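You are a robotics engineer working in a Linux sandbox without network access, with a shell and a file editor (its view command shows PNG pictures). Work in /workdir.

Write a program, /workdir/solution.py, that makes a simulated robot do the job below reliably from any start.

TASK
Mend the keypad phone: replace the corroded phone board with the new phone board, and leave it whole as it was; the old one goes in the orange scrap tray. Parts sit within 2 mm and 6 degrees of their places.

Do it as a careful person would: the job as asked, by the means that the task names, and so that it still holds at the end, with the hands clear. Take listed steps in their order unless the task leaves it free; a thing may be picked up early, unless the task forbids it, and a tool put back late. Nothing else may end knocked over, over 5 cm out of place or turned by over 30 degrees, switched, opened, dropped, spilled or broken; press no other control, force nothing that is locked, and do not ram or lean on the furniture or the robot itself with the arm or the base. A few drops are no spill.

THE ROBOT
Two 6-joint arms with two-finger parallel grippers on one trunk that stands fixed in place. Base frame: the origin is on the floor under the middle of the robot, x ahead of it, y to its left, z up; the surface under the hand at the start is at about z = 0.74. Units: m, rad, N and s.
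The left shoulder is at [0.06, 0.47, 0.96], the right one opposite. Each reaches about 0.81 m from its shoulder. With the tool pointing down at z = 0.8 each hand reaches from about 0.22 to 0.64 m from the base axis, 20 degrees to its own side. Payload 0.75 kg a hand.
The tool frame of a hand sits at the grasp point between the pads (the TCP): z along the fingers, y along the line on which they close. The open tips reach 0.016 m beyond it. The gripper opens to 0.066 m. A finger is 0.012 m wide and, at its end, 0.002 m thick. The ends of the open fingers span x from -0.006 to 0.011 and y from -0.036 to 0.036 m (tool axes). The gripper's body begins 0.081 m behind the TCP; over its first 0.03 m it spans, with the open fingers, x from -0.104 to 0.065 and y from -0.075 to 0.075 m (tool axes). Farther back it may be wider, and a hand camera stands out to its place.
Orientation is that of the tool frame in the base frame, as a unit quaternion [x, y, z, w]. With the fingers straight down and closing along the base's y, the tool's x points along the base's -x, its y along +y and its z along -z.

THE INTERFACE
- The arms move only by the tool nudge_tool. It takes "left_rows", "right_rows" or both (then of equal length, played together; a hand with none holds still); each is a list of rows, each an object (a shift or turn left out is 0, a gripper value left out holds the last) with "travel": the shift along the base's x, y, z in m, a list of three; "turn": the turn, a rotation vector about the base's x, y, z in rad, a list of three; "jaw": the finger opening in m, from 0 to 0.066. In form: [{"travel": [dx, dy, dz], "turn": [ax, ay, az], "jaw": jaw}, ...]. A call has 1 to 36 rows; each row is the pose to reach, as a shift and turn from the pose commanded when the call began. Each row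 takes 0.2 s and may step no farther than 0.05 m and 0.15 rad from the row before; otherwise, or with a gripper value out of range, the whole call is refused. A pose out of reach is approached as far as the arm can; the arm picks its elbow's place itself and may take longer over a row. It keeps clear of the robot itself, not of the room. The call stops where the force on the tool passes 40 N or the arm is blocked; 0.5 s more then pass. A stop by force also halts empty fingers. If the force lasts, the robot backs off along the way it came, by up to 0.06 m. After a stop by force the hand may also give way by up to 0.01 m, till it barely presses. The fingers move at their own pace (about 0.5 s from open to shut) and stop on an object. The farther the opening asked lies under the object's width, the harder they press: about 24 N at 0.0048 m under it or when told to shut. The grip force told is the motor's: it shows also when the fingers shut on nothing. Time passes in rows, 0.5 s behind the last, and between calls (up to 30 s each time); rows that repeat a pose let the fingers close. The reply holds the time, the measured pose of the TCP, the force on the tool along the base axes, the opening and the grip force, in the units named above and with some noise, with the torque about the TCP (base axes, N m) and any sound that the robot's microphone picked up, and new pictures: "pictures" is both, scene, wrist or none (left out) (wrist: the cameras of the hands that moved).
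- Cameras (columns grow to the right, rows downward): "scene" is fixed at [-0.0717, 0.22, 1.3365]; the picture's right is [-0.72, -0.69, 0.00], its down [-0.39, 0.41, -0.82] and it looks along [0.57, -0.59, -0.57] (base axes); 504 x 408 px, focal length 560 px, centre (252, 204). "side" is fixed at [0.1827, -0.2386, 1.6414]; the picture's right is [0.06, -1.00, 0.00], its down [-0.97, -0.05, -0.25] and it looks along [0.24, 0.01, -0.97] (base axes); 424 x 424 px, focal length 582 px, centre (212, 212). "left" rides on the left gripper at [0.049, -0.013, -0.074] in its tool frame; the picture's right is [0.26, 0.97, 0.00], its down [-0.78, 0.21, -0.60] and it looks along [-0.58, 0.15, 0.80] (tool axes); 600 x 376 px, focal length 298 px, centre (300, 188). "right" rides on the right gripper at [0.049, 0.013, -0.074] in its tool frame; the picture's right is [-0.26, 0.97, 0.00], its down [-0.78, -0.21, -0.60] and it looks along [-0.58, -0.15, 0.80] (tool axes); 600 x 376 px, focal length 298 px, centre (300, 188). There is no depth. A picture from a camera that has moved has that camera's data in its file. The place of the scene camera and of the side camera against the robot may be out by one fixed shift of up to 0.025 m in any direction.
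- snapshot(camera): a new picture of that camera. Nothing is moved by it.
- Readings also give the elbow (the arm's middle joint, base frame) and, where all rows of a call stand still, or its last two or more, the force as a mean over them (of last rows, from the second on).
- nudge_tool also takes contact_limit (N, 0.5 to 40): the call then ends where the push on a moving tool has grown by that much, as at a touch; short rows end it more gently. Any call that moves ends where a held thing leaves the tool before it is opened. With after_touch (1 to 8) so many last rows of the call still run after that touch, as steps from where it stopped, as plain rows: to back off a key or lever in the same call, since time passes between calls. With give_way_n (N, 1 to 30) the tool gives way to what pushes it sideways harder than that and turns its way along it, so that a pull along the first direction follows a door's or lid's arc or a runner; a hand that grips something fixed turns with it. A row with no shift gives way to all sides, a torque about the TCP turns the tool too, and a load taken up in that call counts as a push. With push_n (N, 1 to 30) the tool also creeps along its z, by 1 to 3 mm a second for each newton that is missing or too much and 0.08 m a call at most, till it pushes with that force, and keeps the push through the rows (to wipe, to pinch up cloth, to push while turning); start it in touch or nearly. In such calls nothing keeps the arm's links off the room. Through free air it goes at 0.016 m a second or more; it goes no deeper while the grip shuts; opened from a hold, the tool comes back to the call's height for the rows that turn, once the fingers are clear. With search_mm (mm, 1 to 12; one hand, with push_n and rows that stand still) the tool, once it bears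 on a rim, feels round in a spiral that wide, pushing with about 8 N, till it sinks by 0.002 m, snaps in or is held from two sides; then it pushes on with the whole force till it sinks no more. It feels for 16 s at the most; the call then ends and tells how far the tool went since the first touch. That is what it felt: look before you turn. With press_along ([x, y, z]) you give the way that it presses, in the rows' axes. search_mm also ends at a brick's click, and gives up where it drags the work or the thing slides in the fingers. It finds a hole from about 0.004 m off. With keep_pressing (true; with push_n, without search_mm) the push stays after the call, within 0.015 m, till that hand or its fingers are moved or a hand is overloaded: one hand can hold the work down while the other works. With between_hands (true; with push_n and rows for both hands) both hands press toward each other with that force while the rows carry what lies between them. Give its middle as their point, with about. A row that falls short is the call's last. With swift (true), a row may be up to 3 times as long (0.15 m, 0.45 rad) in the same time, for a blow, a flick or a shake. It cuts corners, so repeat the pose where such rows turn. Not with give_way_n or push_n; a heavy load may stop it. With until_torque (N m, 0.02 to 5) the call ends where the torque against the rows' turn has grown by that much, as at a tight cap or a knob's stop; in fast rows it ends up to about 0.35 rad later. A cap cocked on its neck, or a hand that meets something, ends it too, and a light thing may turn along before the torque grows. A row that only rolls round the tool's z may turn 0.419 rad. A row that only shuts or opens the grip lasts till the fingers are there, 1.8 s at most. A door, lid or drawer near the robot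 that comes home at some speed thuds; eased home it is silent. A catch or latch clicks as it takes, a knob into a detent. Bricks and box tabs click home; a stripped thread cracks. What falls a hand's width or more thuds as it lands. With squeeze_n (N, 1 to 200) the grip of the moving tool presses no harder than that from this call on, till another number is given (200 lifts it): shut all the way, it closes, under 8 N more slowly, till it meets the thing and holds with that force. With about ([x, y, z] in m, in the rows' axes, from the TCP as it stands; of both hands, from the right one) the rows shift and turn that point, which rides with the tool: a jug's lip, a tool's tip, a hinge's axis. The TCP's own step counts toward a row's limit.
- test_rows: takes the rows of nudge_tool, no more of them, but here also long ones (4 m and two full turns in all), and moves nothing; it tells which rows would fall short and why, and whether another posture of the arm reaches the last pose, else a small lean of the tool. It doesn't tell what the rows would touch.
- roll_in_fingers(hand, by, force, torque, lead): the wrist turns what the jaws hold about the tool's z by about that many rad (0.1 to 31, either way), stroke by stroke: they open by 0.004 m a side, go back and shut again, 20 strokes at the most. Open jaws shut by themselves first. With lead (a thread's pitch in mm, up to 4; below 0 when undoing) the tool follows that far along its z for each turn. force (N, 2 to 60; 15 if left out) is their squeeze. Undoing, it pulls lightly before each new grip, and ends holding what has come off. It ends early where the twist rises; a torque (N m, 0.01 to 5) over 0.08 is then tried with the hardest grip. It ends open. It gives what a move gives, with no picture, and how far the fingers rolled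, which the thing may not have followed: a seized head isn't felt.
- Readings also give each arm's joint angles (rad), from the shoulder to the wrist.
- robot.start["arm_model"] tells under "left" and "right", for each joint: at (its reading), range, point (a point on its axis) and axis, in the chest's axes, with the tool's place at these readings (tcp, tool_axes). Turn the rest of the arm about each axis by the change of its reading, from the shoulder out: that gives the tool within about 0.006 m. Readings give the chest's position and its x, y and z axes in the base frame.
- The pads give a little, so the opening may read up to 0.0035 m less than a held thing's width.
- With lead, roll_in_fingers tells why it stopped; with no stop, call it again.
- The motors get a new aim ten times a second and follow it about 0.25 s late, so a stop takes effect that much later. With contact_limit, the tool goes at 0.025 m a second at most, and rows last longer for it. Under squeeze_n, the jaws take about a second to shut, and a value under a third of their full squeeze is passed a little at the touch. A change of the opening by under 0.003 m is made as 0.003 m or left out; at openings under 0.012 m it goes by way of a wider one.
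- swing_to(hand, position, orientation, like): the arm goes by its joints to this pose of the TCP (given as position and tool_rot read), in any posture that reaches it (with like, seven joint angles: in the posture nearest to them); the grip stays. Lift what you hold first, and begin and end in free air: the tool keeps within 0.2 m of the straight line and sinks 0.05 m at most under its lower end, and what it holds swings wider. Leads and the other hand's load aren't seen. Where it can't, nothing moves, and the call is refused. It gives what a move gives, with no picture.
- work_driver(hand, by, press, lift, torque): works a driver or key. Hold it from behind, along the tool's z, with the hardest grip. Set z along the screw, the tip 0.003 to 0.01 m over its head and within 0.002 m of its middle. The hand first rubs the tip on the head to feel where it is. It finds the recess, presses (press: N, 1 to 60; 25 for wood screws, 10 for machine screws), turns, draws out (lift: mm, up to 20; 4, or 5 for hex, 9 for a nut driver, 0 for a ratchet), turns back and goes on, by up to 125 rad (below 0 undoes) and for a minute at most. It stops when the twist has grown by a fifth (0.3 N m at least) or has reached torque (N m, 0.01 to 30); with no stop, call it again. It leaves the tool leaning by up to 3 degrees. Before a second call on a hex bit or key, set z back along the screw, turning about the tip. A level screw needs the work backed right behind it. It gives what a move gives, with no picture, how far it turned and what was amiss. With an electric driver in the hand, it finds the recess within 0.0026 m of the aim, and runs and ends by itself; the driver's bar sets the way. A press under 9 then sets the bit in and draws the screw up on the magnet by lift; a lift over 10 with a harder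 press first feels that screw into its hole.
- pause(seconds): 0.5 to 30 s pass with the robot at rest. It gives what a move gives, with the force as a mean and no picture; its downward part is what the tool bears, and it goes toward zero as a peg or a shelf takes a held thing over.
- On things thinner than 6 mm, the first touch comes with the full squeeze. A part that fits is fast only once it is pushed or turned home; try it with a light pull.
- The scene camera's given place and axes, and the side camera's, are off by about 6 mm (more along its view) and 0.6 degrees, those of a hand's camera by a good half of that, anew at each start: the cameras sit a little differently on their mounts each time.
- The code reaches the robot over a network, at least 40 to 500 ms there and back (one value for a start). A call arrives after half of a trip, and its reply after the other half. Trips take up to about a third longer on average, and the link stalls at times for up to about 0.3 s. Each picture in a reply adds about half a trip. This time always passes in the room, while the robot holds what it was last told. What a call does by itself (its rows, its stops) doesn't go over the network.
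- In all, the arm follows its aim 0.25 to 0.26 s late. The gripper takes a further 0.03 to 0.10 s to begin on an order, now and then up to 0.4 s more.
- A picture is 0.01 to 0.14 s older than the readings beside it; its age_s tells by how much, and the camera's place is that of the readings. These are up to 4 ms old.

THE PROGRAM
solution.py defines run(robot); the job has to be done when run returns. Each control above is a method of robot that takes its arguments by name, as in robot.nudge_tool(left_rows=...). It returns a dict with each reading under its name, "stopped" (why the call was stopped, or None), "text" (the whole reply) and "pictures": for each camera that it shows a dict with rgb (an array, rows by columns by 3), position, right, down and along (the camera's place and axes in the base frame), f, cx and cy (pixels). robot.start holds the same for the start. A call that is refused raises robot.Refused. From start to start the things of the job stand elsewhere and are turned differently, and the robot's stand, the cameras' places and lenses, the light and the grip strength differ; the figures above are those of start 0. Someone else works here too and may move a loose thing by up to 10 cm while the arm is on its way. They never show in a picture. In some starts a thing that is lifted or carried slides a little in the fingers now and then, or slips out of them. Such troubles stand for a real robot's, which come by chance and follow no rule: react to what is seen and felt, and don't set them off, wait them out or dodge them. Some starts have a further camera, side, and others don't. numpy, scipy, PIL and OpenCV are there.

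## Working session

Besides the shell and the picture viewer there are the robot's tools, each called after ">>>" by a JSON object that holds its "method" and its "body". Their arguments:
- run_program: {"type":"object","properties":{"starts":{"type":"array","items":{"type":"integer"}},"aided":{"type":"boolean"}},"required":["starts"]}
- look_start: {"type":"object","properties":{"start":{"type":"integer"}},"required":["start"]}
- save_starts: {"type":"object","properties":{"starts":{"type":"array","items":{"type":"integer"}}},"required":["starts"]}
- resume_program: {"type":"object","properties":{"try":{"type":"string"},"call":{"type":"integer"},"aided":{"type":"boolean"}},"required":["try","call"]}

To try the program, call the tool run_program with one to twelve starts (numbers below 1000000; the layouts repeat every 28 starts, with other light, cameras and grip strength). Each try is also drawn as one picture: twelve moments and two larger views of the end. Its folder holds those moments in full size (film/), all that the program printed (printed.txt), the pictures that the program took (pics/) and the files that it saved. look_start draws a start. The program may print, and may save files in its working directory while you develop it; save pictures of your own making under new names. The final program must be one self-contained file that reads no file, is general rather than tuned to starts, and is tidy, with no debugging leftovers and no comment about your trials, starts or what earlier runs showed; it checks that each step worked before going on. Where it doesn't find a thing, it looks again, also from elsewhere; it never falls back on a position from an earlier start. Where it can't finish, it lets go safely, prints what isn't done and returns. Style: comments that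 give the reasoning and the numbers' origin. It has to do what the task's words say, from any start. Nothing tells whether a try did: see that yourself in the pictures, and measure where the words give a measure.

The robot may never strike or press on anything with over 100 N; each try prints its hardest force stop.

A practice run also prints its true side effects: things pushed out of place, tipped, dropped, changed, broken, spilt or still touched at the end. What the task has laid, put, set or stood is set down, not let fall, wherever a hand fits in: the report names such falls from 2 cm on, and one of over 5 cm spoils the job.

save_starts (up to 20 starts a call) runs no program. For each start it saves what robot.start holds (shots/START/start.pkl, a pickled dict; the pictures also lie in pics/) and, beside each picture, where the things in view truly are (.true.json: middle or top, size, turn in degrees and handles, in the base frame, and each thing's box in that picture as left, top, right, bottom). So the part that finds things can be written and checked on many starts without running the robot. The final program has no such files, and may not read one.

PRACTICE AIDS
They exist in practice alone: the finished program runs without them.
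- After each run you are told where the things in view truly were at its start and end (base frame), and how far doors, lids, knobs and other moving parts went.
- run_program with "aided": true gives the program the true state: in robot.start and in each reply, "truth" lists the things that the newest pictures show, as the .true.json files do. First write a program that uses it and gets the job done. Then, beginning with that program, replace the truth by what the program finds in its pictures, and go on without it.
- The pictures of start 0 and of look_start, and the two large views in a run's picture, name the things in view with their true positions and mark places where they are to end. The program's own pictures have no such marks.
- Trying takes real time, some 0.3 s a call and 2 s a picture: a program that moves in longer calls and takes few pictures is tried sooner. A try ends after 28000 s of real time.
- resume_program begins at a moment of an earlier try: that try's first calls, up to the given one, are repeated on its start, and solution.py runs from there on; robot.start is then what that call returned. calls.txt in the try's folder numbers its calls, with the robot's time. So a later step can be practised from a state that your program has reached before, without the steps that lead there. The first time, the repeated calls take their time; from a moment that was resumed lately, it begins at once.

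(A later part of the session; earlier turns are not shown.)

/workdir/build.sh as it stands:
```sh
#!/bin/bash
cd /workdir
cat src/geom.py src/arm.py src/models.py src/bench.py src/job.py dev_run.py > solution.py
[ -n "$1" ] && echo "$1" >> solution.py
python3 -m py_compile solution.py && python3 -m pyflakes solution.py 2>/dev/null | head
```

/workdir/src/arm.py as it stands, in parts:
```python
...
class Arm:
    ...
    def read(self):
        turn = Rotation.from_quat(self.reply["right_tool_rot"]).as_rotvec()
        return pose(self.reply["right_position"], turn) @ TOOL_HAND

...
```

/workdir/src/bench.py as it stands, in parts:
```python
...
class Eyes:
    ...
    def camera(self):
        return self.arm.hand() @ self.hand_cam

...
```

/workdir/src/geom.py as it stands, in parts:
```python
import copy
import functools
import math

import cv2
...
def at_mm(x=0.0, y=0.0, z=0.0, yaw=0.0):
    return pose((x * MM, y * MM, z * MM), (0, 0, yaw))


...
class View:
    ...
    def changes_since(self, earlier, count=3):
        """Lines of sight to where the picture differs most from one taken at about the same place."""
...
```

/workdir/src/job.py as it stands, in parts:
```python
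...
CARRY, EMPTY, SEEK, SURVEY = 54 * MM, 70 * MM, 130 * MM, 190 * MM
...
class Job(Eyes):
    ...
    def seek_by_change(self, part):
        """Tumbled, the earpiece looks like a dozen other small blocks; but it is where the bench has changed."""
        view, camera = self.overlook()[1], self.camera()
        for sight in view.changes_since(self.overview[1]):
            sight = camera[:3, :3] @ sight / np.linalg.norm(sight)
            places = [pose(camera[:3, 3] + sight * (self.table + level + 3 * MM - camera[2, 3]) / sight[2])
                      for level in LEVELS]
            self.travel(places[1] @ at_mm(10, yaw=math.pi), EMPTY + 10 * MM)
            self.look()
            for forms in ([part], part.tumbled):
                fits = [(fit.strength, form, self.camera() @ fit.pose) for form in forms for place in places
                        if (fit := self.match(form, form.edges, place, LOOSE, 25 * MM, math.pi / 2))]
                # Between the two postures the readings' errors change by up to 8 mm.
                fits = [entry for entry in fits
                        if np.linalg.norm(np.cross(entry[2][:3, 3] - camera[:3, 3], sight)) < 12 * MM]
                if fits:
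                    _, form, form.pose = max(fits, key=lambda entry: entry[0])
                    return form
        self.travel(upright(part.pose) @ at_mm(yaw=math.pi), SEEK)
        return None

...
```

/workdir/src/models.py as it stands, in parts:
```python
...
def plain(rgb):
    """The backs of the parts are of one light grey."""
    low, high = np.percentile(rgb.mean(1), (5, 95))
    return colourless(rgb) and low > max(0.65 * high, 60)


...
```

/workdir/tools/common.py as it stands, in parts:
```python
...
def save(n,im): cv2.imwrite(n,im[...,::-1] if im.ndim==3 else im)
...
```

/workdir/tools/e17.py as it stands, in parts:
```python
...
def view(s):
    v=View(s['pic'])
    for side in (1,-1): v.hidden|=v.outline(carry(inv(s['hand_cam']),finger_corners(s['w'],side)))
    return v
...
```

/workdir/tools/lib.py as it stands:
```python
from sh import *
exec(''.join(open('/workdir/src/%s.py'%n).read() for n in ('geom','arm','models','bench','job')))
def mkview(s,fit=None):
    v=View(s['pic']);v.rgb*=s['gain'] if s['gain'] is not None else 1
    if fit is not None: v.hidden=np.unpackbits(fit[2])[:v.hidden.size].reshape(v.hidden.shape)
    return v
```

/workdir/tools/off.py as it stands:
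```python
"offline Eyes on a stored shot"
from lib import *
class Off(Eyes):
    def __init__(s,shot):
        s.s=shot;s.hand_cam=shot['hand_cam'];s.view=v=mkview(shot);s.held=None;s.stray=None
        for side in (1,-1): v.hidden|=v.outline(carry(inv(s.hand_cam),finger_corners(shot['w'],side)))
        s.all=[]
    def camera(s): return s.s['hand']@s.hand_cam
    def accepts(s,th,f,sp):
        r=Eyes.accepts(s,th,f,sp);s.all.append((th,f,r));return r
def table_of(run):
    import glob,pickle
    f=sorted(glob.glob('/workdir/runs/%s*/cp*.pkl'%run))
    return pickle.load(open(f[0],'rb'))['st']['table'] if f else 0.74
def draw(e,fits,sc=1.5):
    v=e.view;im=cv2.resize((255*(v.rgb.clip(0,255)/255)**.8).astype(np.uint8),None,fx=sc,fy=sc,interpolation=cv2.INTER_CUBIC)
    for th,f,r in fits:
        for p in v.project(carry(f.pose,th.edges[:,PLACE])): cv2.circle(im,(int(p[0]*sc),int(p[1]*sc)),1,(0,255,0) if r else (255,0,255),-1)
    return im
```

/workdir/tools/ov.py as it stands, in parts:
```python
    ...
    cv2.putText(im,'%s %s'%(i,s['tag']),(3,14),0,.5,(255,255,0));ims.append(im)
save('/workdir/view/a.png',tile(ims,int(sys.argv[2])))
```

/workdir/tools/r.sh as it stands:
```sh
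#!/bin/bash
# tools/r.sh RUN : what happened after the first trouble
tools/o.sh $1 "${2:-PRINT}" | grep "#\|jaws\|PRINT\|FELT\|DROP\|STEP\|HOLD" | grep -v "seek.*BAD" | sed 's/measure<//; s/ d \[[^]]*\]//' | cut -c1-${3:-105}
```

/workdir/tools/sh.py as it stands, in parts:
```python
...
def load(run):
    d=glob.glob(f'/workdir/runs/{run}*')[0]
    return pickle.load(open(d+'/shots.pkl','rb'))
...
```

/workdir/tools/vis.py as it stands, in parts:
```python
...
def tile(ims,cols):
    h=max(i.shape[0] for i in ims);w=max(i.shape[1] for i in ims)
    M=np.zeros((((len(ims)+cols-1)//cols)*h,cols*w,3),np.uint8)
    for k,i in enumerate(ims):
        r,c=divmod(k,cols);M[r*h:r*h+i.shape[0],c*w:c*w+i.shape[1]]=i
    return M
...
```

```bash
cd /workdir && cat drill.sh dev_x.py; cat tools/s.sh tools/o.sh
```

```text
#!/bin/bash
# ./drill.sh cover keypad earpiece screen old new  (numbers of drops)
cd /workdir; ./build.sh "DRILLS={'front cover':$1,'keypad':$2,'earpiece':$3,'screen':$4,'old board':$5,'new board':$6}"; cat dev_x.py >> solution.py; python3 -m py_compile solution.py
# drill: drop each part several times on its way between phone and rest, and recover it
def drill(part,n):
    for k in range(n):
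        try:
            if not J.held:
                J.locate(part);J.pick(part,J.facing(part));J.look()
            host,x={J.cover:(J.green,-10),J.keypad:(J.grey,-50),J.screen:(J.grey,25),J.old:(J.tray,-4.5),J.new:(J.blue,-4.5),J.earpiece:(None,0)}[part]
            ends=[upright(J.phone.pose)@part.seat,upright(host.pose)@at_mm(x) if host else J.bare_place(part)]
            if part is J.new: ends[1]=upright(J.blue.pose)@at_mm(-4.5)
            if part is J.old: ends[1]=ends[1]@at_mm(30,-55)
            if RNG.random()<.5 and part is not J.old or part is J.new: ends=ends[::-1]
            if part is J.new and RNG.random()<.2: ends=ends[::-1]
            J.travel(J.bringing(ends[0]))
            DROPS[K-1]=RNG.uniform(.05,.9)
            say('DRILL',part.name,k)
            J.travel(J.bringing(ends[1]))
        except Mishap as m: say('PRINT',m)
        DROPS.clear();n0=N();notes=[]
        for f in range(7):
            try:
                J.recover(J.remove,part)
                if part is J.old and k<n-1 and not J.held:
                    J.locate(part)
                    if J.in_tray(part): J.stray=None;_print('old board in tray');return
                    J.pick(part,J.facing(part));J.look();J.stray=None
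                else: J.remove(part)
                break
            except Mishap as m: say('PRINT c%d'%N(),m);notes.append(str(m)[-22:])
        else:
            _print('FAILED',part.name,k);say('FAILED');raise Halt()
        say('RECOVERED',N()-n0);RES.append('%s%d:%d'%(part.name.split()[0][:3],len(notes),N()-n0))
RES=[]
_print0=_print
def _print(*a,**k):
    if 'slipped' not in a[0]: _print0(*a,**k)
def w_work(s):
    global K
    s.prepare()
    try:
        for part in (s.cover,s.keypad,s.earpiece,s.screen,s.old,s.new):
            if part in s.removed: continue
            n=DRILLS.get(part.name,0)
            if n:
                s.arm.relax();checkpoint(K);K+=1
                drill(part,n)
                if part is not s.new: s.removed.append(part)
            elif part is not s.new: s.bring(s.remove,part)
    finally: _print(' '.join(RES))
    s.withdraw();raise Halt()
Job.work=w_work
#!/bin/bash
# summary of runs
for d in /workdir/runs/$1*/; do echo "== $(basename $d)"; grep 'STEP\|!!\|PRINT\|SEATED\|YAW\|FELT\|DROP' $d/out.txt | sed 's/-\?\b0\.0\b/0/g' | awk '/STEP/{printf "\n%s%s:",$2,$3;next} /SEATED True free/{if($0!~/cover|board/ && 1){printf " f%.1f",$4;next}} /SEATED/{sub(/ *SEATED /,"");sub(/True/,"T");sub(/False/,"F");sub(/held /,"");sub(/(new board|screen|earpiece|keypad|front cover) /,"");printf " %s;",$0;next} {sub(/^ */,"");printf " <%s>",substr($0,1,70)}'; echo; done
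#!/bin/bash
# tools/o.sh RUN [from-pattern] : compact log
f=$(ls -d /workdir/runs/$1*/ | head -1)out.txt
sed -n "/${2:-.}/,\$p" $f | sed 's/ sd \[.*//; s/-\?\b0\.0\b/0/g' | grep -v '^  File\|^    [a-z_A-Z.]*(\|^    [~^]\|^    raise\|^    self' | cut -c1-170
```

```bash
cd /workdir && python3 - <<'E'
def sub(f,a,b):
    s=open(f).read();assert s.count(a)==1,(f,a,s.count(a));open(f,'w').write(s.replace(a,b))
sub('src/job.py','''        for sight in view.changes_since(self.overview[1]):
            sight = camera[:3, :3] @ sight / np.linalg.norm(sight)
''','''        # Its faces mirror the lamp or the gripper, so each place is viewed from two sides.
        for sight, aside in itertools.product(view.changes_since(self.overview[1]), (10, -30)):
            sight = camera[:3, :3] @ sight / np.linalg.norm(sight)
''')
sub('src/job.py','''at_mm(10, yaw=math.pi), EMPTY''','''at_mm(aside, yaw=math.pi), EMPTY''')
sub('src/geom.py','''import functools
''','''import functools
import itertools
''')
sub('src/models.py','np.percentile(rgb.mean(1), (5, 95))','np.percentile(rgb.mean(1), (10, 90))')
sub('dev_x.py','''            if part in s.removed: continue
''','''            if part in s.removed: continue
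            if not any(v for k,v in DRILLS.items() if k not in [p.name for p in s.removed]): break
''')
E
./drill.sh 0 0 5 0 0 0
```

```text
(no output)
```

>>> {"method": "run_program", "body": {"starts": [4,7,9,17,18,23]}}

```text
start 4: the program ran to its end; ended at 595 s after 440 calls; force stops 0; side effects: none; picture: runs/049_start4/film.png
truly, at the start (base frame, m): new phone board middle [0.418, -0.128, 0.755], turned -92.0 degrees; small phone screen middle [0.467, -0.245, 0.782], turned -90.0 degrees; black keypad middle [0.418, -0.245, 0.783], turned -90.0 degrees; red front cover middle [0.445, -0.245, 0.78], turned -90.0 degrees; scrap top [0.445, -0.05, 0.744], turned -90.0 degrees; woofer middle [0.315, 0.105, 0.756], turned -90.0 degrees; woofer middle [0.405, 0.105, 0.756], turned -90.0 degrees; orange scrap tray middle [0.445, -0.05, 0.751], turned -90.0 degrees; grey parts rest middle [0.43, -0.35, 0.746], turned -90.0 degrees; green parts rest middle [0.43, -0.425, 0.746], turned -90.0 degrees; blue board rest middle [0.417, -0.128, 0.746], turned -92.0 degrees; phone holder middle [0.445, -0.245, 0.762], turned -90.0 degrees; tweeter middle [0.49, 0.105, 0.752], turned -90.0 degrees; grey front panel middle [0.405, 0.197, 0.748], turned -90.0 degrees; phone leaflet middle [0.611, -0.217, 0.887], turned -90.0 degrees; brown speaker cabinet middle [0.405, 0.3, 0.771], turned -90.0 degrees
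truly, at the end (base frame, m): new phone board middle [0.418, -0.128, 0.755], turned -92.0 degrees; small phone screen middle [0.466, -0.246, 0.782], turned -90.0 degrees; earpiece middle [0.435, -0.254, 0.782], turned -114.0 degrees; black keypad middle [0.386, -0.348, 0.756], turned -90.0 degrees; red front cover middle [0.409, -0.425, 0.758], turned -90.0 degrees; corroded phone board middle [0.445, -0.246, 0.779], turned -90.0 degrees; scrap top [0.445, -0.05, 0.744], turned -90.0 degrees; phone holder middle [0.445, -0.245, 0.762], turned -90.0 degrees; grey parts rest middle [0.43, -0.35, 0.746], turned -90.0 degrees; blue board rest middle [0.417, -0.128, 0.746], turned -92.0 degrees; phone leaflet middle [0.611, -0.217, 0.887], turned -90.0 degrees; green parts rest middle [0.43, -0.425, 0.746], turned -90.0 degrees; orange scrap tray middle [0.445, -0.05, 0.751], turned -90.0 degrees; woofer middle [0.315, 0.105, 0.756], turned -90.0 degrees; brown speaker cabinet middle [0.405, 0.3, 0.771], turned -90.0 degrees; grey front panel middle [0.405, 0.197, 0.748], turned -90.0 degrees
FAILED earpiece 0

calls 440 pics 74 469s

start 7: the program ran to its end; ended at 1446 s after 844 calls; force stops 0; side effects: none; picture: runs/049_start7/film.png
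truly, at the start (base frame, m): new phone board middle [0.473, -0.141, 0.755], turned -100.0 degrees; small phone screen middle [0.467, -0.245, 0.782], turned -90.0 degrees; black keypad middle [0.418, -0.245, 0.783], turned -90.0 degrees; red front cover middle [0.445, -0.245, 0.78], turned -90.0 degrees; scrap top [0.445, -0.05, 0.744], turned -90.0 degrees; woofer middle [0.315, 0.105, 0.756], turned -90.0 degrees; woofer middle [0.405, 0.105, 0.756], turned -90.0 degrees; orange scrap tray middle [0.445, -0.05, 0.751], turned -90.0 degrees; tweeter middle [0.49, 0.105, 0.752], turned -90.0 degrees; blue board rest middle [0.472, -0.14, 0.746], turned -100.0 degrees; grey front panel middle [0.405, 0.197, 0.748], turned -90.0 degrees; phone holder middle [0.445, -0.245, 0.762], turned -90.0 degrees; brown speaker cabinet middle [0.405, 0.3, 0.771], turned -90.0 degrees; grey parts rest middle [0.43, -0.35, 0.746], turned -90.0 degrees; green parts rest middle [0.43, -0.425, 0.746], turned -90.0 degrees; phone leaflet middle [0.626, -0.302, 0.887], turned -89.0 degrees
truly, at the end (base frame, m): new phone board middle [0.473, -0.141, 0.755], turned -100.0 degrees; small phone screen middle [0.467, -0.244, 0.782], turned -88.0 degrees; earpiece middle [0.399, -0.328, 0.745], turned -91.0 degrees; black keypad middle [0.375, -0.352, 0.756], turned -90.0 degrees; red front cover middle [0.423, -0.424, 0.758], turned -90.0 degrees; corroded phone board middle [0.446, -0.244, 0.779], turned -88.0 degrees; scrap top [0.445, -0.05, 0.744], turned -90.0 degrees; grey parts rest middle [0.43, -0.35, 0.746], turned -90.0 degrees; phone holder middle [0.445, -0.245, 0.762], turned -90.0 degrees; green parts rest middle [0.43, -0.425, 0.746], turned -90.0 degrees; blue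 board rest middle [0.472, -0.14, 0.746], turned -100.0 degrees; phone leaflet middle [0.626, -0.302, 0.887], turned -89.0 degrees; woofer middle [0.315, 0.105, 0.756], turned -90.0 degrees; orange scrap tray middle [0.445, -0.05, 0.751], turned -90.0 degrees; brown speaker cabinet middle [0.405, 0.3, 0.771], turned -90.0 degrees; grey front panel middle [0.405, 0.197, 0.748], turned -90.0 degrees
FAILED earpiece 2
ear0:50 ear0:69
calls 844 pics 177 1120s

start 9: the program ran to its end; ended at 1640 s after 937 calls; force stops 0; side effects: kp holder is still touched; picture: runs/049_start9/film.png
truly, at the start (base frame, m): new phone board middle [0.436, -0.146, 0.755], turned -90.0 degrees; small phone screen middle [0.467, -0.245, 0.782], turned -90.0 degrees; black keypad middle [0.418, -0.245, 0.783], turned -90.0 degrees; red front cover middle [0.445, -0.245, 0.78], turned -90.0 degrees; scrap top [0.445, -0.05, 0.744], turned -90.0 degrees; woofer middle [0.315, 0.105, 0.756], turned -90.0 degrees; woofer middle [0.405, 0.105, 0.756], turned -90.0 degrees; orange scrap tray middle [0.445, -0.05, 0.751], turned -90.0 degrees; green parts rest middle [0.43, -0.425, 0.746], turned -90.0 degrees; grey parts rest middle [0.43, -0.35, 0.746], turned -90.0 degrees; tweeter middle [0.49, 0.105, 0.752], turned -90.0 degrees; blue board rest middle [0.435, -0.146, 0.746], turned -90.0 degrees; phone holder middle [0.445, -0.245, 0.762], turned -90.0 degrees; grey front panel middle [0.405, 0.197, 0.748], turned -90.0 degrees; phone leaflet middle [0.633, -0.274, 0.887], turned -91.0 degrees; brown speaker cabinet middle [0.405, 0.3, 0.771], turned -90.0 degrees
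truly, at the end (base frame, m): new phone board middle [0.436, -0.146, 0.755], turned -90.0 degrees; small phone screen middle [0.468, -0.243, 0.783], turned -91.0 degrees; earpiece middle [0.404, -0.278, 0.755], turned 1.0 degrees; black keypad middle [0.387, -0.35, 0.756], turned -90.0 degrees; red front cover middle [0.428, -0.425, 0.758], turned -90.0 degrees; corroded phone board middle [0.447, -0.244, 0.779], turned -89.0 degrees; scrap top [0.445, -0.05, 0.744], turned -90.0 degrees; phone holder middle [0.445, -0.245, 0.762], turned -90.0 degrees; grey parts rest middle [0.43, -0.35, 0.746], turned -90.0 degrees; blue board rest middle [0.435, -0.146, 0.746], turned -90.0 degrees; green parts rest middle [0.43, -0.425, 0.746], turned -90.0 degrees; phone leaflet middle [0.633, -0.274, 0.887], turned -91.0 degrees; orange scrap tray middle [0.445, -0.05, 0.751], turned -90.0 degrees; woofer middle [0.315, 0.105, 0.756], turned -90.0 degrees; brown speaker cabinet middle [0.405, 0.3, 0.771], turned -90.0 degrees; grey front panel middle [0.405, 0.197, 0.748], turned -90.0 degrees
FAILED earpiece 4
ear1:134 ear0:73 ear0:57 ear1:179
calls 937 pics 156 1140s

start 17: the program ran to its end; ended at 1746 s after 1001 calls; force stops 0; side effects: none; picture: runs/049_start17/film.png
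truly, at the start (base frame, m): new phone board middle [0.41, -0.145, 0.755], turned -90.0 degrees; small phone screen middle [0.467, -0.245, 0.782], turned -90.0 degrees; black keypad middle [0.418, -0.245, 0.783], turned -90.0 degrees; red front cover middle [0.445, -0.245, 0.78], turned -90.0 degrees; scrap top [0.445, -0.05, 0.744], turned -90.0 degrees; woofer middle [0.315, 0.105, 0.756], turned -90.0 degrees; woofer middle [0.405, 0.105, 0.756], turned -90.0 degrees; orange scrap tray middle [0.445, -0.05, 0.751], turned -90.0 degrees; blue board rest middle [0.409, -0.145, 0.746], turned -90.0 degrees; tweeter middle [0.49, 0.105, 0.752], turned -90.0 degrees; grey front panel middle [0.405, 0.197, 0.748], turned -90.0 degrees; grey parts rest middle [0.43, -0.35, 0.746], turned -90.0 degrees; green parts rest middle [0.43, -0.425, 0.746], turned -90.0 degrees; phone leaflet middle [0.624, -0.16, 0.887], turned -93.0 degrees; phone holder middle [0.445, -0.245, 0.762], turned -90.0 degrees; brown speaker cabinet middle [0.405, 0.3, 0.771], turned -90.0 degrees
truly, at the end (base frame, m): new phone board middle [0.41, -0.145, 0.755], turned -90.0 degrees; small phone screen middle [0.466, -0.246, 0.782], turned -90.0 degrees; earpiece middle [0.335, -0.286, 0.742], turned 91.0 degrees; black keypad middle [0.378, -0.363, 0.756], turned -99.0 degrees; red front cover middle [0.423, -0.425, 0.758], turned -90.0 degrees; corroded phone board middle [0.445, -0.245, 0.779], turned -90.0 degrees; scrap top [0.445, -0.05, 0.744], turned -90.0 degrees; phone holder middle [0.445, -0.245, 0.762], turned -90.0 degrees; grey parts rest middle [0.428, -0.353, 0.746], turned -89.0 degrees; blue board rest middle [0.409, -0.145, 0.746], turned -90.0 degrees; green parts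 rest middle [0.43, -0.425, 0.746], turned -90.0 degrees; woofer middle [0.315, 0.105, 0.756], turned -90.0 degrees; brown speaker cabinet middle [0.405, 0.3, 0.771], turned -90.0 degrees; grey front panel middle [0.405, 0.197, 0.748], turned -90.0 degrees; orange scrap tray middle [0.445, -0.05, 0.751], turned -90.0 degrees; woofer middle [0.405, 0.105, 0.756], turned -90.0 degrees
ear0:75 ear5:385 ear0:51 ear0:50 ear0:65
calls 1001 pics 177 1250s

start 18: the program ran to its end; ended at 1177 s after 787 calls; force stops 0; side effects: none; picture: runs/049_start18/film.png
truly, at the start (base frame, m): new phone board middle [0.456, -0.156, 0.755], turned -88.0 degrees; small phone screen middle [0.467, -0.245, 0.782], turned -90.0 degrees; black keypad middle [0.418, -0.245, 0.783], turned -90.0 degrees; red front cover middle [0.445, -0.245, 0.78], turned -90.0 degrees; scrap top [0.445, -0.05, 0.744], turned -90.0 degrees; woofer middle [0.315, 0.105, 0.756], turned -90.0 degrees; green parts rest middle [0.43, -0.425, 0.746], turned -90.0 degrees; orange scrap tray middle [0.445, -0.05, 0.751], turned -90.0 degrees; woofer middle [0.405, 0.105, 0.756], turned -90.0 degrees; grey parts rest middle [0.43, -0.35, 0.746], turned -90.0 degrees; blue board rest middle [0.455, -0.156, 0.746], turned -88.0 degrees; phone holder middle [0.445, -0.245, 0.762], turned -90.0 degrees; phone leaflet middle [0.617, -0.301, 0.887], turned -87.0 degrees; tweeter middle [0.49, 0.105, 0.752], turned -90.0 degrees; grey front panel middle [0.405, 0.197, 0.748], turned -90.0 degrees; brown speaker cabinet middle [0.405, 0.3, 0.771], turned -90.0 degrees
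truly, at the end (base frame, m): new phone board middle [0.456, -0.156, 0.755], turned -88.0 degrees; small phone screen middle [0.466, -0.246, 0.782], turned -90.0 degrees; earpiece middle [0.335, -0.283, 0.742], turned -90.0 degrees; black keypad middle [0.384, -0.349, 0.756], turned -90.0 degrees; red front cover middle [0.43, -0.423, 0.758], turned -90.0 degrees; corroded phone board middle [0.445, -0.245, 0.779], turned -90.0 degrees; scrap top [0.445, -0.05, 0.744], turned -90.0 degrees; phone holder middle [0.445, -0.245, 0.762], turned -90.0 degrees; grey parts rest middle [0.43, -0.35, 0.746], turned -90.0 degrees; green parts rest middle [0.43, -0.425, 0.746], turned -90.0 degrees; blue board rest middle [0.455, -0.156, 0.746], turned -88.0 degrees; phone leaflet middle [0.617, -0.301, 0.887], turned -87.0 degrees; woofer middle [0.315, 0.105, 0.756], turned -90.0 degrees; brown speaker cabinet middle [0.405, 0.3, 0.771], turned -90.0 degrees; grey front panel middle [0.405, 0.197, 0.748], turned -90.0 degrees; woofer middle [0.405, 0.105, 0.756], turned -90.0 degrees
ear0:219 ear0:96 ear0:59 ear0:86 ear0:54
calls 787 pics 120 806s

start 23: the program ran to its end; ended at 1571 s after 772 calls; force stops 0; side effects: none; picture: runs/049_start23/film.png
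truly, at the start (base frame, m): new phone board middle [0.419, -0.128, 0.755], turned -94.0 degrees; small phone screen middle [0.467, -0.245, 0.782], turned -90.0 degrees; black keypad middle [0.418, -0.245, 0.783], turned -90.0 degrees; red front cover middle [0.445, -0.245, 0.78], turned -90.0 degrees; scrap top [0.445, -0.05, 0.744], turned -90.0 degrees; woofer middle [0.315, 0.105, 0.756], turned -90.0 degrees; orange scrap tray middle [0.445, -0.05, 0.751], turned -90.0 degrees; woofer middle [0.405, 0.105, 0.756], turned -90.0 degrees; blue board rest middle [0.418, -0.128, 0.746], turned -94.0 degrees; green parts rest middle [0.43, -0.425, 0.746], turned -90.0 degrees; grey parts rest middle [0.43, -0.35, 0.746], turned -90.0 degrees; tweeter middle [0.49, 0.105, 0.752], turned -90.0 degrees; phone leaflet middle [0.625, -0.286, 0.887], turned -92.0 degrees; phone holder middle [0.445, -0.245, 0.762], turned -90.0 degrees; grey front panel middle [0.405, 0.197, 0.748], turned -90.0 degrees; brown speaker cabinet middle [0.405, 0.3, 0.771], turned -90.0 degrees
truly, at the end (base frame, m): new phone board middle [0.419, -0.128, 0.755], turned -94.0 degrees; small phone screen middle [0.467, -0.245, 0.782], turned -90.0 degrees; earpiece middle [0.39, -0.275, 0.755], turned -87.0 degrees; black keypad middle [0.383, -0.35, 0.756], turned -90.0 degrees; red front cover middle [0.431, -0.425, 0.758], turned -90.0 degrees; corroded phone board middle [0.446, -0.245, 0.779], turned -90.0 degrees; scrap top [0.445, -0.05, 0.744], turned -90.0 degrees; phone holder middle [0.445, -0.245, 0.762], turned -90.0 degrees; grey parts rest middle [0.43, -0.35, 0.746], turned -90.0 degrees; blue board rest middle [0.418, -0.128, 0.746], turned -94.0 degrees; green parts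 rest middle [0.43, -0.425, 0.746], turned -90.0 degrees; phone leaflet middle [0.625, -0.286, 0.887], turned -92.0 degrees; orange scrap tray middle [0.445, -0.05, 0.751], turned -90.0 degrees; woofer middle [0.315, 0.105, 0.756], turned -90.0 degrees; brown speaker cabinet middle [0.405, 0.3, 0.771], turned -90.0 degrees; grey front panel middle [0.405, 0.197, 0.748], turned -90.0 degrees
FAILED earpiece 0

calls 772 pics 155 1116s
```

```bash
cd /workdir && tools/r.sh 049_start4 "DROP earpiece" 110 | head -24; echo; tools/r.sh 049_start23 "DROP earpiece" 110 | head -30
```

```text
DROP earpiece 0.11907783257553388
PRINT a move was dropped for practice
PRINT c141 the earpiece has slipped out of the fingers
    jaws c142 [0.2 -0.1 -0.1|0 0 0] w 4.0 g 0 b -0.2
  #23 c151 seek_by_change<seek<visit overturned earpiece 72 0.90  hand [36.5 -18.2 86.2|-0.1 0 -1.7]
  #25 c155 seek_by_change<seek<visit earpiece 43 0.90  hand [14.8 0.4 75.7|-0.4 -0.4 20.9]
  #25 c155 seek_by_change<seek<visit earpiece 48 1.00  hand [5.6 0.9 51.1|-0.4 -0.4 21.4]
  #25 c155 seek_by_change<seek<visit earpiece 48 1.00  hand [1.0 0.6 38.8|-0.4 -0.4 23.9]
  HOLD earpiece 2 [] -1.6/-1.6/-1.6/-1.6 [-13.2 -8.1 29.5|0 0 -21.7]
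  #26 c160 spot<visit earpiece 48 1.00  hand [-4.1 7.3 30.7|0.1 -0.4 91.7]
  #27 c162 sight<grip earpiece 48 1.00  hand [-0.6 5.6 33.9|0.3 0.1 89.6]
  #28 c164 sight<grip earpiece 48 1.00  hand [-1.4 7.2 7.8|-0.3 -0.1 90.1]
  #29 c174 sight<feel_under earpiece 48 1.00  hand [-0.9 3.7 3.6|0.2 0.5 90.3]
  FELT 3.2 earpiece
  #30 c189 sight<close_on earpiece 48 1.00  hand [-0.6 6.3 0.5|0.4 -0.4 89.9]
    jaws c190 [0.1 0.1 0.2|0.1 0.1 0.1] w 0.7 g 0 b -0.1
PRINT c190 the fingers did not close on the earpiece
    jaws c192 [0 0.6 0|0.1 0.1 0] w 5.1 g 0 b 0.3
  #32 c204 seek_by_change<seek<visit earpiece 48 1.00  hand [3.5 1.3 46.8|-0.4 0.3 21.7]
  #32 c204 seek_by_change<seek<visit earpiece 48 1.00  hand [-1.3 0.8 34.4|-0.4 0.3 23.6]
  HOLD earpiece 1 [2] -1.7/-1.7/-1.7/-1.7 [-13.2 -8.0 29.7|0 0 -21.8]
  #33 c209 spot<visit earpiece 48 1.00  hand [-5.2 -1.9 31.4|-0.3 0.2 91.9]
  #34 c211 sight<grip earpiece 48 1.00  hand [-0.9 -0.3 35.6|-0.1 0 89.9]
  #35 c213 sight<grip earpiece 48 1.00  hand [-0.3 0.3 8.5|-0.2 0 90.1]

DROP earpiece 0.11505793661514581
PRINT a move was dropped for practice
PRINT c158 the earpiece has slipped out of the fingers
    jaws c159 [0.1 0 0.2|0 0 0.1] w 4.0 g 0 b -0.4
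  #28 c178 seek_by_change<seek<visit earpiece 48 1.00  hand [12.8 -3.6 78.9|-0.4 0.7 -2.1]
  #28 c178 seek_by_change<seek<visit earpiece 48 1.00  hand [9.9 -2.8 70.9|-0.4 0.7 -2.2]
  #28 c178 seek_by_change<seek<visit earpiece 47 0.98  hand [-1.2 -0.5 38.8|-0.4 0.7 -2.2]
  HOLD earpiece 3 [] -10.9/-9.5/-10.9/-4.7 [-60.6 -28.7 -1.4|0.4 0.2 2.4]
  #29 c183 spot<visit earpiece 39 0.81 BAD hand [-2.7 -2.5 77.8|0.1 -0.2 -91.7]
  #31 c194 seek_by_change<seek<visit earpiece 47 0.98  hand [15.3 -2.6 79.5|0.1 -0.2 -1.7]
  #31 c194 seek_by_change<seek<visit earpiece 48 1.00  hand [6.0 -0.9 53.2|0.1 -0.2 -1.6]
  #31 c194 seek_by_change<seek<visit earpiece 47 0.98  hand [2.4 0.1 42.9|0.1 -0.2 -1.9]
  HOLD earpiece 3 [] -1.9/1.0/-1.9/4.0 [-49.8 -30.3 28.0|0.4 0.2 2.3]
  #32 c199 spot<visit earpiece 36 0.75 BAD hand [6.1 -15.6 53.2|0.2 0 -95.5]
  #34 c209 seek_by_change<seek<visit earpiece 47 0.98  hand [16.0 -2.0 77.8|0 0.1 -2.3]
  #34 c209 seek_by_change<seek<visit earpiece 48 1.00  hand [7.6 -0.7 54.9|0 0.1 -2.4]
  #34 c209 seek_by_change<seek<visit earpiece 47 0.98  hand [2.5 0.7 40.9|0 0.1 -2.6]
  HOLD earpiece 3 [] -2.3/-1.8/-2.3/3.2 [-50.9 -30.1 24.7|0.4 0.2 2.5]
  #35 c214 spot<visit earpiece 40 0.83 BAD hand [4.4 -17.2 51.4|0.2 -0.3 -94.5]
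  #37 c224 seek_by_change<seek<visit earpiece 48 1.00  hand [14.7 -2.4 79.4|-0.1 0.1 -2.0]
  #37 c224 seek_by_change<seek<visit earpiece 48 1.00  hand [6.5 -1.1 56.2|-0.1 0.1 -1.7]
  #37 c224 seek_by_change<seek<visit earpiece 47 0.98  hand [1.3 0.3 41.6|-0.1 0.1 -1.8]
  HOLD earpiece 3 [] -10.9/-9.4/-10.9/-4.5 [-59.7 -29.1 0.3|0.4 0.2 2.4]
  #38 c229 spot<visit earpiece 38 0.79 BAD hand [-1.7 -25.0 46.3|0.3 -0.4 -87.2]
  #40 c239 seek_by_change<seek<visit earpiece 48 1.00  hand [15.8 -5.6 75.1|-0.1 0.1 -2.1]
  #40 c239 seek_by_change<seek<visit earpiece 47 0.98  hand [2.0 -2.1 37.8|-0.1 0.1 -2.0]
  HOLD earpiece 3 [] -10.9/-9.5/-10.9/-4.7 [-58.6 -28.8 3.3|0.4 0.2 2.5]
  #41 c244 spot<visit earpiece 39 0.81 BAD hand [-10.2 3.3 74.7|0.2 0.4 -84.2]
  #43 c254 seek_by_change<seek<visit earpiece 47 0.98  hand [17.0 -2.8 76.6|0 0.1 -1.8]
  #43 c254 seek_by_change<seek<visit earpiece 48 1.00  hand [9.7 -1.8 57.0|0 0.1 -1.8]
```

```bash
cd /workdir/tools && tools=1; grep "PRINT\|HOLD" ../runs/049_start4/out.txt | cut -c1-110 | sed -n 3,30p; cat ov.py | head -20; python3 - <<'E'
from off import *
ims=[]
for run,idx in (('049_start4',(25,26,28,30)),('049_start23',(28,29,32,35))):
    S=load(run)
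    for i in idx:
        s=S[i];im=np.array(s['pic']['rgb']);ims.append(cv2.resize(im[20:280,130:470],None,fx=.9,fy=.9));cv2.putText(ims[-1],run[-2:]+' %d'%i,(2,14),0,.5,(255,255,0))
save('/workdir/view/a.png',tile(ims,4))
E
```

```text
  HOLD earpiece 2 [] -1.6/-1.6/-1.6/-1.6 [-13.2 -8.1 29.5|-0.0 0.0 -21.7]
PRINT c190 the fingers did not close on the earpiece
  HOLD earpiece 1 [2] -1.7/-1.7/-1.7/-1.7 [-13.2 -8.0 29.7|-0.0 0.0 -21.8]
PRINT c240 the fingers did not close on the earpiece
  HOLD earpiece 0 [2, 1] -1.2/-1.2/-1.2/-1.2 [-14.0 -8.2 29.2|-0.0 0.0 -24.3]
PRINT c275 the fingers did not close on the earpiece
  HOLD earpiece 3 [2, 1, 0] -1.7/-1.7/-1.7/-1.7 [-13.4 -8.0 29.7|-0.0 0.0 -21.6]
PRINT c312 the fingers did not close on the earpiece
  HOLD earpiece 2 [2, 1, 0, 3] -2.1/-2.1/-2.1/-2.1 [-13.4 -7.8 30.1|-0.0 0.0 -21.6]
PRINT c348 the fingers did not close on the earpiece
  HOLD earpiece 0 [2, 1, 0, 3, 2] -2.3/-2.3/-2.3/-2.3 [-13.0 -8.1 30.3|-0.0 0.0 -21.7]
PRINT c382 the fingers did not close on the earpiece
  HOLD earpiece 1 [2, 1, 0, 3, 2, 0] -1.7/-1.7/-1.7/-1.7 [-13.5 -8.1 29.7|-0.0 0.0 -21.9]
PRINT c440 the fingers did not close on the earpiece
PRINT c440 calls 440 pics 74 469s
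"python3 tools/ov.py RUN cols scale idx... : pictures with the fitted models"
from lib import *
S=load(sys.argv[1]);sc=float(sys.argv[3]);ims=[]
for i in sys.argv[4:]:
    s=S[int(i)];v=mkview(s);v.rgb=v.rgb.clip(0,255)
    items=[]
    im=cv2.resize((255*(v.rgb/255)**.8).astype(np.uint8),None,fx=sc,fy=sc,interpolation=cv2.INTER_CUBIC if sc>1 else cv2.INTER_AREA)
    for f in s['fits']:
        v=mkview(s,f);idx,pl,n,fo,c=v.find_edges(f[0].astype(float),f[1],2)
        if len(idx)==0: continue
        px=v.project(carry(f[1],pl));m=fo-np.sum(n*px,1)
        for p,mm,cc in zip(px,m,c): cv2.circle(im,(int(p[0]*sc),int(p[1]*sc)),1,(0,255,0) if abs(mm)<1 and cc>2.7 else (255,0,255),-1)
    cv2.putText(im,'%s %s'%(i,s['tag']),(3,14),0,.5,(255,255,0));ims.append(im)
save('/workdir/view/a.png',tile(ims,int(sys.argv[2])))
```

View /workdir/view/a.png

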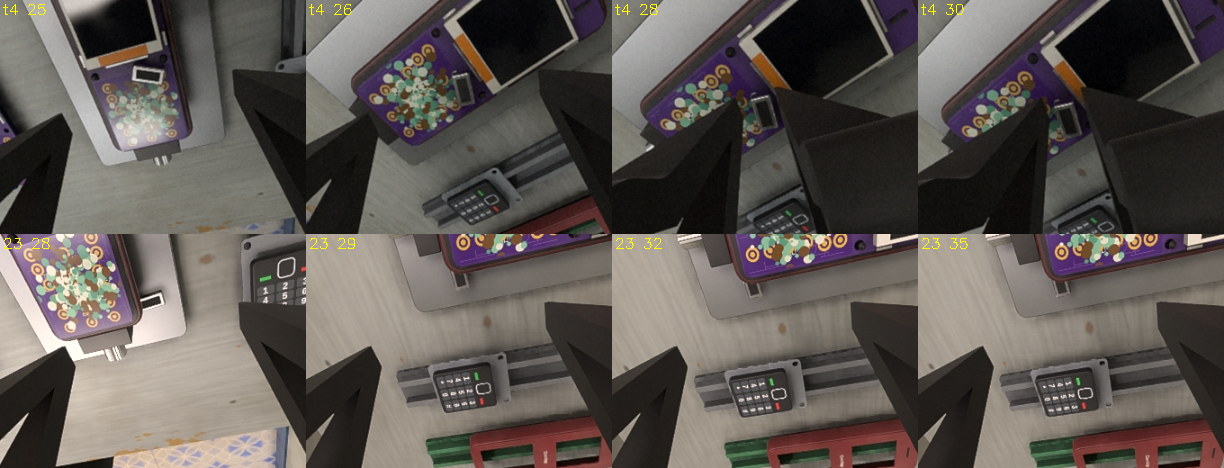

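```bash
cd /workdir && tools/o.sh 049_start4 "HOLD earpiece 0 .2, 1" | head -32 | cut -c1-150; grep "sight<close_on\|FELT" runs/049_start4/out.txt | sed 's/.*FELT/FELT/; s/.*hand //; s/sd.*//' | tail -16 | tr '\n' ' '
```

```text
  HOLD earpiece 0 [2, 1] -1.2/-1.2/-1.2/-1.2 [-14.0 -8.2 29.2|0 0 -24.3]
    move c254 travel<visit<locate [-4.5 -0.3 -4.0|0.3 -0.8 -24.1] err [-1.5 0.3 -4.2|1.2 0.7 0] b 0.5 w 65.8
  #40 c255 measure<spot<visit earpiece 48 1.00  d [4.1 1.5 10.1|0 0 0.6] hand [-5.6 -1.8 26.7|0.8 1.1 -0.7]
    move c256 grip<pick<remove [5.9 -0.6 10.1|-1.2 -0.7 0.7] err [-1.9 -1.0 -2.3|-0.4 0.5 0.2] b -1.7 w 47.7
  #41 c257 measure<sight<grip earpiece 48 1.00  d [1.0 -0.5 1.9|0 0 0] hand [-2.3 -1.1 32.6|-0.5 0.3 0.2]
    move c258 grip<pick<remove [2.5 0.1 -23.8|0.4 -0.5 -0.2] err [-0.1 0.1 -1.6|0 0.2 -0.1] b 1.5 w 26.6
  #42 c259 measure<sight<grip earpiece 48 1.00  d [0.2 -0.2 0.6|0 0 -0.2] hand [-0.3 0.3 6.7|-0.1 0.2 0.1]
    settle 0 calls [-0.2 0.3 -0.1|0 0.2 0.1] -> [-0.2 0.3 -0.1|0 0.2 0.1] b 1.5
    settle 1 calls [-2.3 -1.3 0|0 0 0] -> [-0.1 0.3 -0.8|0.2 -0.2 -0.1] b 0
    sink c261 3.0 [-0.9 -0.7 -3.0|-0.2 0.4 0] b 2.0
    deepen c262 [0 0 0|0 0 0] b 4.9
    move c263 feel_under<grip<pick [0 0 5.0|0 0 0] err [-1.1 -0.7 -2.4|-0.1 0.1 0] b -1.2 w 26.6
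  #43 c264 measure<sight<feel_under earpiece 48 1.00  d [2.0 -0.6 0|0 0 0] hand [-2.2 1.1 1.4|-0.4 0.5 0]
  FELT 4.1 earpiece
    move c265 grip<pick<remove [1.6 -1.9 0.1|0.1 -0.6 0] err [-0.9 -0.1 -1.7|0 0.5 -0.1] b 0.4 w 26.6
    settle 7 calls [-0.9 -0.1 -0.2|0 0.5 -0.1] -> [0.4 -0.4 -0.2|-0.1 0.2 -0.1] b 0.1
  #44 c274 measure<sight<close_on earpiece 48 1.00  d [0.1 0.1 0|0 0 -0.1] hand [0.4 -0.3 -0.2|-0.2 0.1 0]
    jaws c275 [0.2 -0.4 0.2|0.1 0 0.2] w 0 g 25.6 b -0.2
PRINT c275 the fingers did not close on the earpiece
    jaws c277 [0.1 0.3 0|0.1 0 0.1] w 4.0 g 0 b -0.1
    move c278 travel<recover<drill [0 0 24.4|0 0 0] err [-1.7 -1.2 -1.9|-0.3 0.3 0] b -1.7 w 4.0
    move c279 travel<recover<drill [1.7 1.2 1.9|0.2 -0.4 0] err [-0.9 -0.7 -1.6|0 0.2 0] b -0.3 w 4.0
    move c280 travel<overlook<seek_by_change [0 0 121.6|0 0 0] err [-0.9 0 -1.2|-0.1 0.3 0] b -1.5 w 4.0
    move c281 travel<overlook<seek_by_change [48.6 -7.7 1.2|0.1 -0.5 23.5] err [0.1 -1.4 0.4|-1.1 -0.8 0.2] b -0.8 w 65.8
    settle 1 calls [0.8 0.1 1.2|-0.9 -0.4 0.6] -> [-0.1 0.5 0.1|-0.2 0.1 0.1] b -0.2
    move c284 travel<seek_by_change<seek [-47.2 13.1 -89.2|0.4 0.3 0] err [-1.0 1.0 0|0.2 0.4 0.1] b 0.8 w 65.8
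    move c285 travel<seek_by_change<seek [1.0 -1.0 -20.0|-0.2 -0.4 -0.1] err [-0.9 -1.8 -3.5|-0.6 0.4 0.1] b 1.4 w 65.8
  #46 c286 seek_by_change<seek<visit earpiece 45 0.94 BAD d [23.0 -15.4 -13.9|0 0 -90.3] hand [-12.3 -9.3 87.4|0.1 -0.7 -89.7]
  #46 c286 seek_by_change<seek<visit earpiece 48 1.00  d [4.6 -0.4 14.5|0 0 -21.4] hand [4.7 0.4 47.0|-0.6 0.3 21.5]
  #46 c286 seek_by_change<seek<visit earpiece 48 1.00  d [-1.1 0.9 -0.2|0 0 -23.3] hand [0 0 34.7|-0.6 0.3 23.4]
  HOLD earpiece 3 [2, 1, 0] -1.7/-1.7/-1.7/-1.7 [-13.4 -8.0 29.7|0 0 -21.6]
    move c287 travel<visit<locate [-30.4 0 10.0|0 0 0] err [0.4 -0.1 -5.0|0 0.5 0.2] b 0.7 w 65.8
[-0.1 -0.3 -0.3|0.2 -0.3 0.1]  FELT 3.2 earpiece [-0.6 6.3 0.5|0.4 -0.4 89.9]  FELT 2.0 earpiece [-0.6 0.3 0.4|-0.2 -0.7 90.1]  FELT 4.1 earpiece [0.4 -0.3 -0.2|-0.2 0.1 0.0]  FELT 0.9 earpiece [-1.4 -6.0 0.2|-0.3 0.0 89.6]  FELT 2.2 earpiece [-1.0 5.5 -0.1|-0.1 -0.5 89.9]  FELT 4.0 earpiece [-0.7 0.3 0.1|0.0 0.2 0.0]  FELT 2.1 earpiece [-0.6 0.4 0.6|-0.3 -0.2 90.0]  [-0.9 0.1 0.1|-0.3 -0.2 89.9]  
```

```bash
cd /workdir && tools/o.sh 049_start4 "HOLD earpiece 3 .2, 1" | head -26 | cut -c1-150; cd tools;  python3 - <<'E'
from off import *
ims=[]
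for run,idx in (('049_start4',(30,37,44,51)),):
    S=load(run)
    for i in idx:
        s=S[i];im=np.array(s['pic']['rgb']);im=(255*(im/255)**.55).astype(np.uint8);ims.append(cv2.resize(im[70:190,240:360],None,fx=2.5,fy=2.5,interpolation=cv2.INTER_CUBIC));cv2.putText(ims[-1],run[-2:]+' %d'%i,(2,14),0,.5,(255,255,0))
save('/workdir/view/a.png',tile(ims,4))
E
```

```text
  HOLD earpiece 3 [2, 1, 0] -1.7/-1.7/-1.7/-1.7 [-13.4 -8.0 29.7|0 0 -21.6]
    move c287 travel<visit<locate [-30.4 0 10.0|0 0 0] err [0.4 -0.1 -5.0|0 0.5 0.2] b 0.7 w 65.8
    move c290 travel<visit<locate [26.6 -8.3 -11.6|-0.5 0 -0.4] err [0.4 -0.8 -0.1|-0.1 -0.1 0.1] b -1.0 w 65.8
  #47 c291 measure<spot<visit earpiece 48 1.00  d [3.9 0.2 11.6|0 0 -2.1] hand [-3.8 -6.8 28.7|-0.1 -0.1 92.2]
    move c292 grip<pick<remove [3.1 -0.4 8.1|0.1 0.1 -2.2] err [0.5 -0.2 -0.2|-0.2 0.2 0] b -1.9 w 41.8
  #48 c293 measure<sight<grip earpiece 48 1.00  d [0.5 0.7 1.7|0 0 0] hand [-0.8 -6.6 34.9|-0.1 0.3 90.1]
    move c294 grip<pick<remove [0.3 0.6 -26.1|0.2 -0.2 -0.1] err [1.1 0.4 1.4|-0.1 0 0.1] b 1.1 w 15.0
  #49 c295 measure<sight<grip earpiece 48 1.00  d [0 0.2 1.0|0 0 -0.1] hand [0.1 -5.5 9.3|-0.1 0 90.2]
    settle 1 calls [1.0 0.1 2.5|-0.1 0 0.2] -> [0.6 -0.1 1.5|-0.2 0.1 0.2] b 0.2
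    settle 2 calls [-2.3 -1.3 0|0 0 0] -> [-0.4 0.7 0.3|0 -0.4 -0.2] b 0
    sink c299 3.0 [-0.4 -0.2 -2.4|0 0.3 0.1] b 1.2
    deepen c300 [-0.7 -0.4 -1.0|-0.1 0.1 0] b 0.8
    deepen c301 [0.2 0.2 -1.0|0.1 -0.1 0] b 1.1
    deepen c302 [-1.5 -0.6 -2.0|-0.2 0.4 0] b 0.1
    deepen c303 [-0.2 -0.1 -1.5|-0.1 0.2 0.1] b 0.9
    deepen c304 [-1.1 -0.7 -0.9|-0.1 0.4 0] b 2.4
    move c305 feel_under<grip<pick [0 0 5.0|0 0 0] err [-1.6 0.2 -1.4|0.1 0.3 0.1] b -1.8 w 15.0
  #50 c306 measure<sight<feel_under earpiece 48 1.00  d [-0.1 0.4 0|0 0 0] hand [-3.3 -7.2 2.5|-0.1 1.5 90.3]
  FELT 0.9 earpiece
    move c307 grip<pick<remove [2.8 0.1 -1.0|0.5 -1.2 -0.3] err [0.6 0.6 -0.2|-0.2 0 -0.4] b 0.1 w 15.0
    settle 2 calls [0.6 0.6 1.3|-0.2 0 -0.4] -> [-0.5 0 0.1|-0.3 -0.1 -0.4] b -1.6
  #51 c311 measure<sight<close_on earpiece 48 1.00  d [0.2 -0.1 0|0 0 0] hand [-1.4 -6.0 0.2|-0.3 0 89.6]
    jaws c312 [0 0.4 0.2|0.3 0 0.3] w 0 g 0.1 b 0
PRINT c312 the fingers did not close on the earpiece
    jaws c314 [0.3 0.4 0.2|0.1 -0.1 0] w 4.4 g 0 b -0.5
    move c315 travel<recover<drill [0 0 24.6|0 0 0] err [-0.9 -0.2 -1.9|0 0.2 0] b -1.7 w 4.4
```

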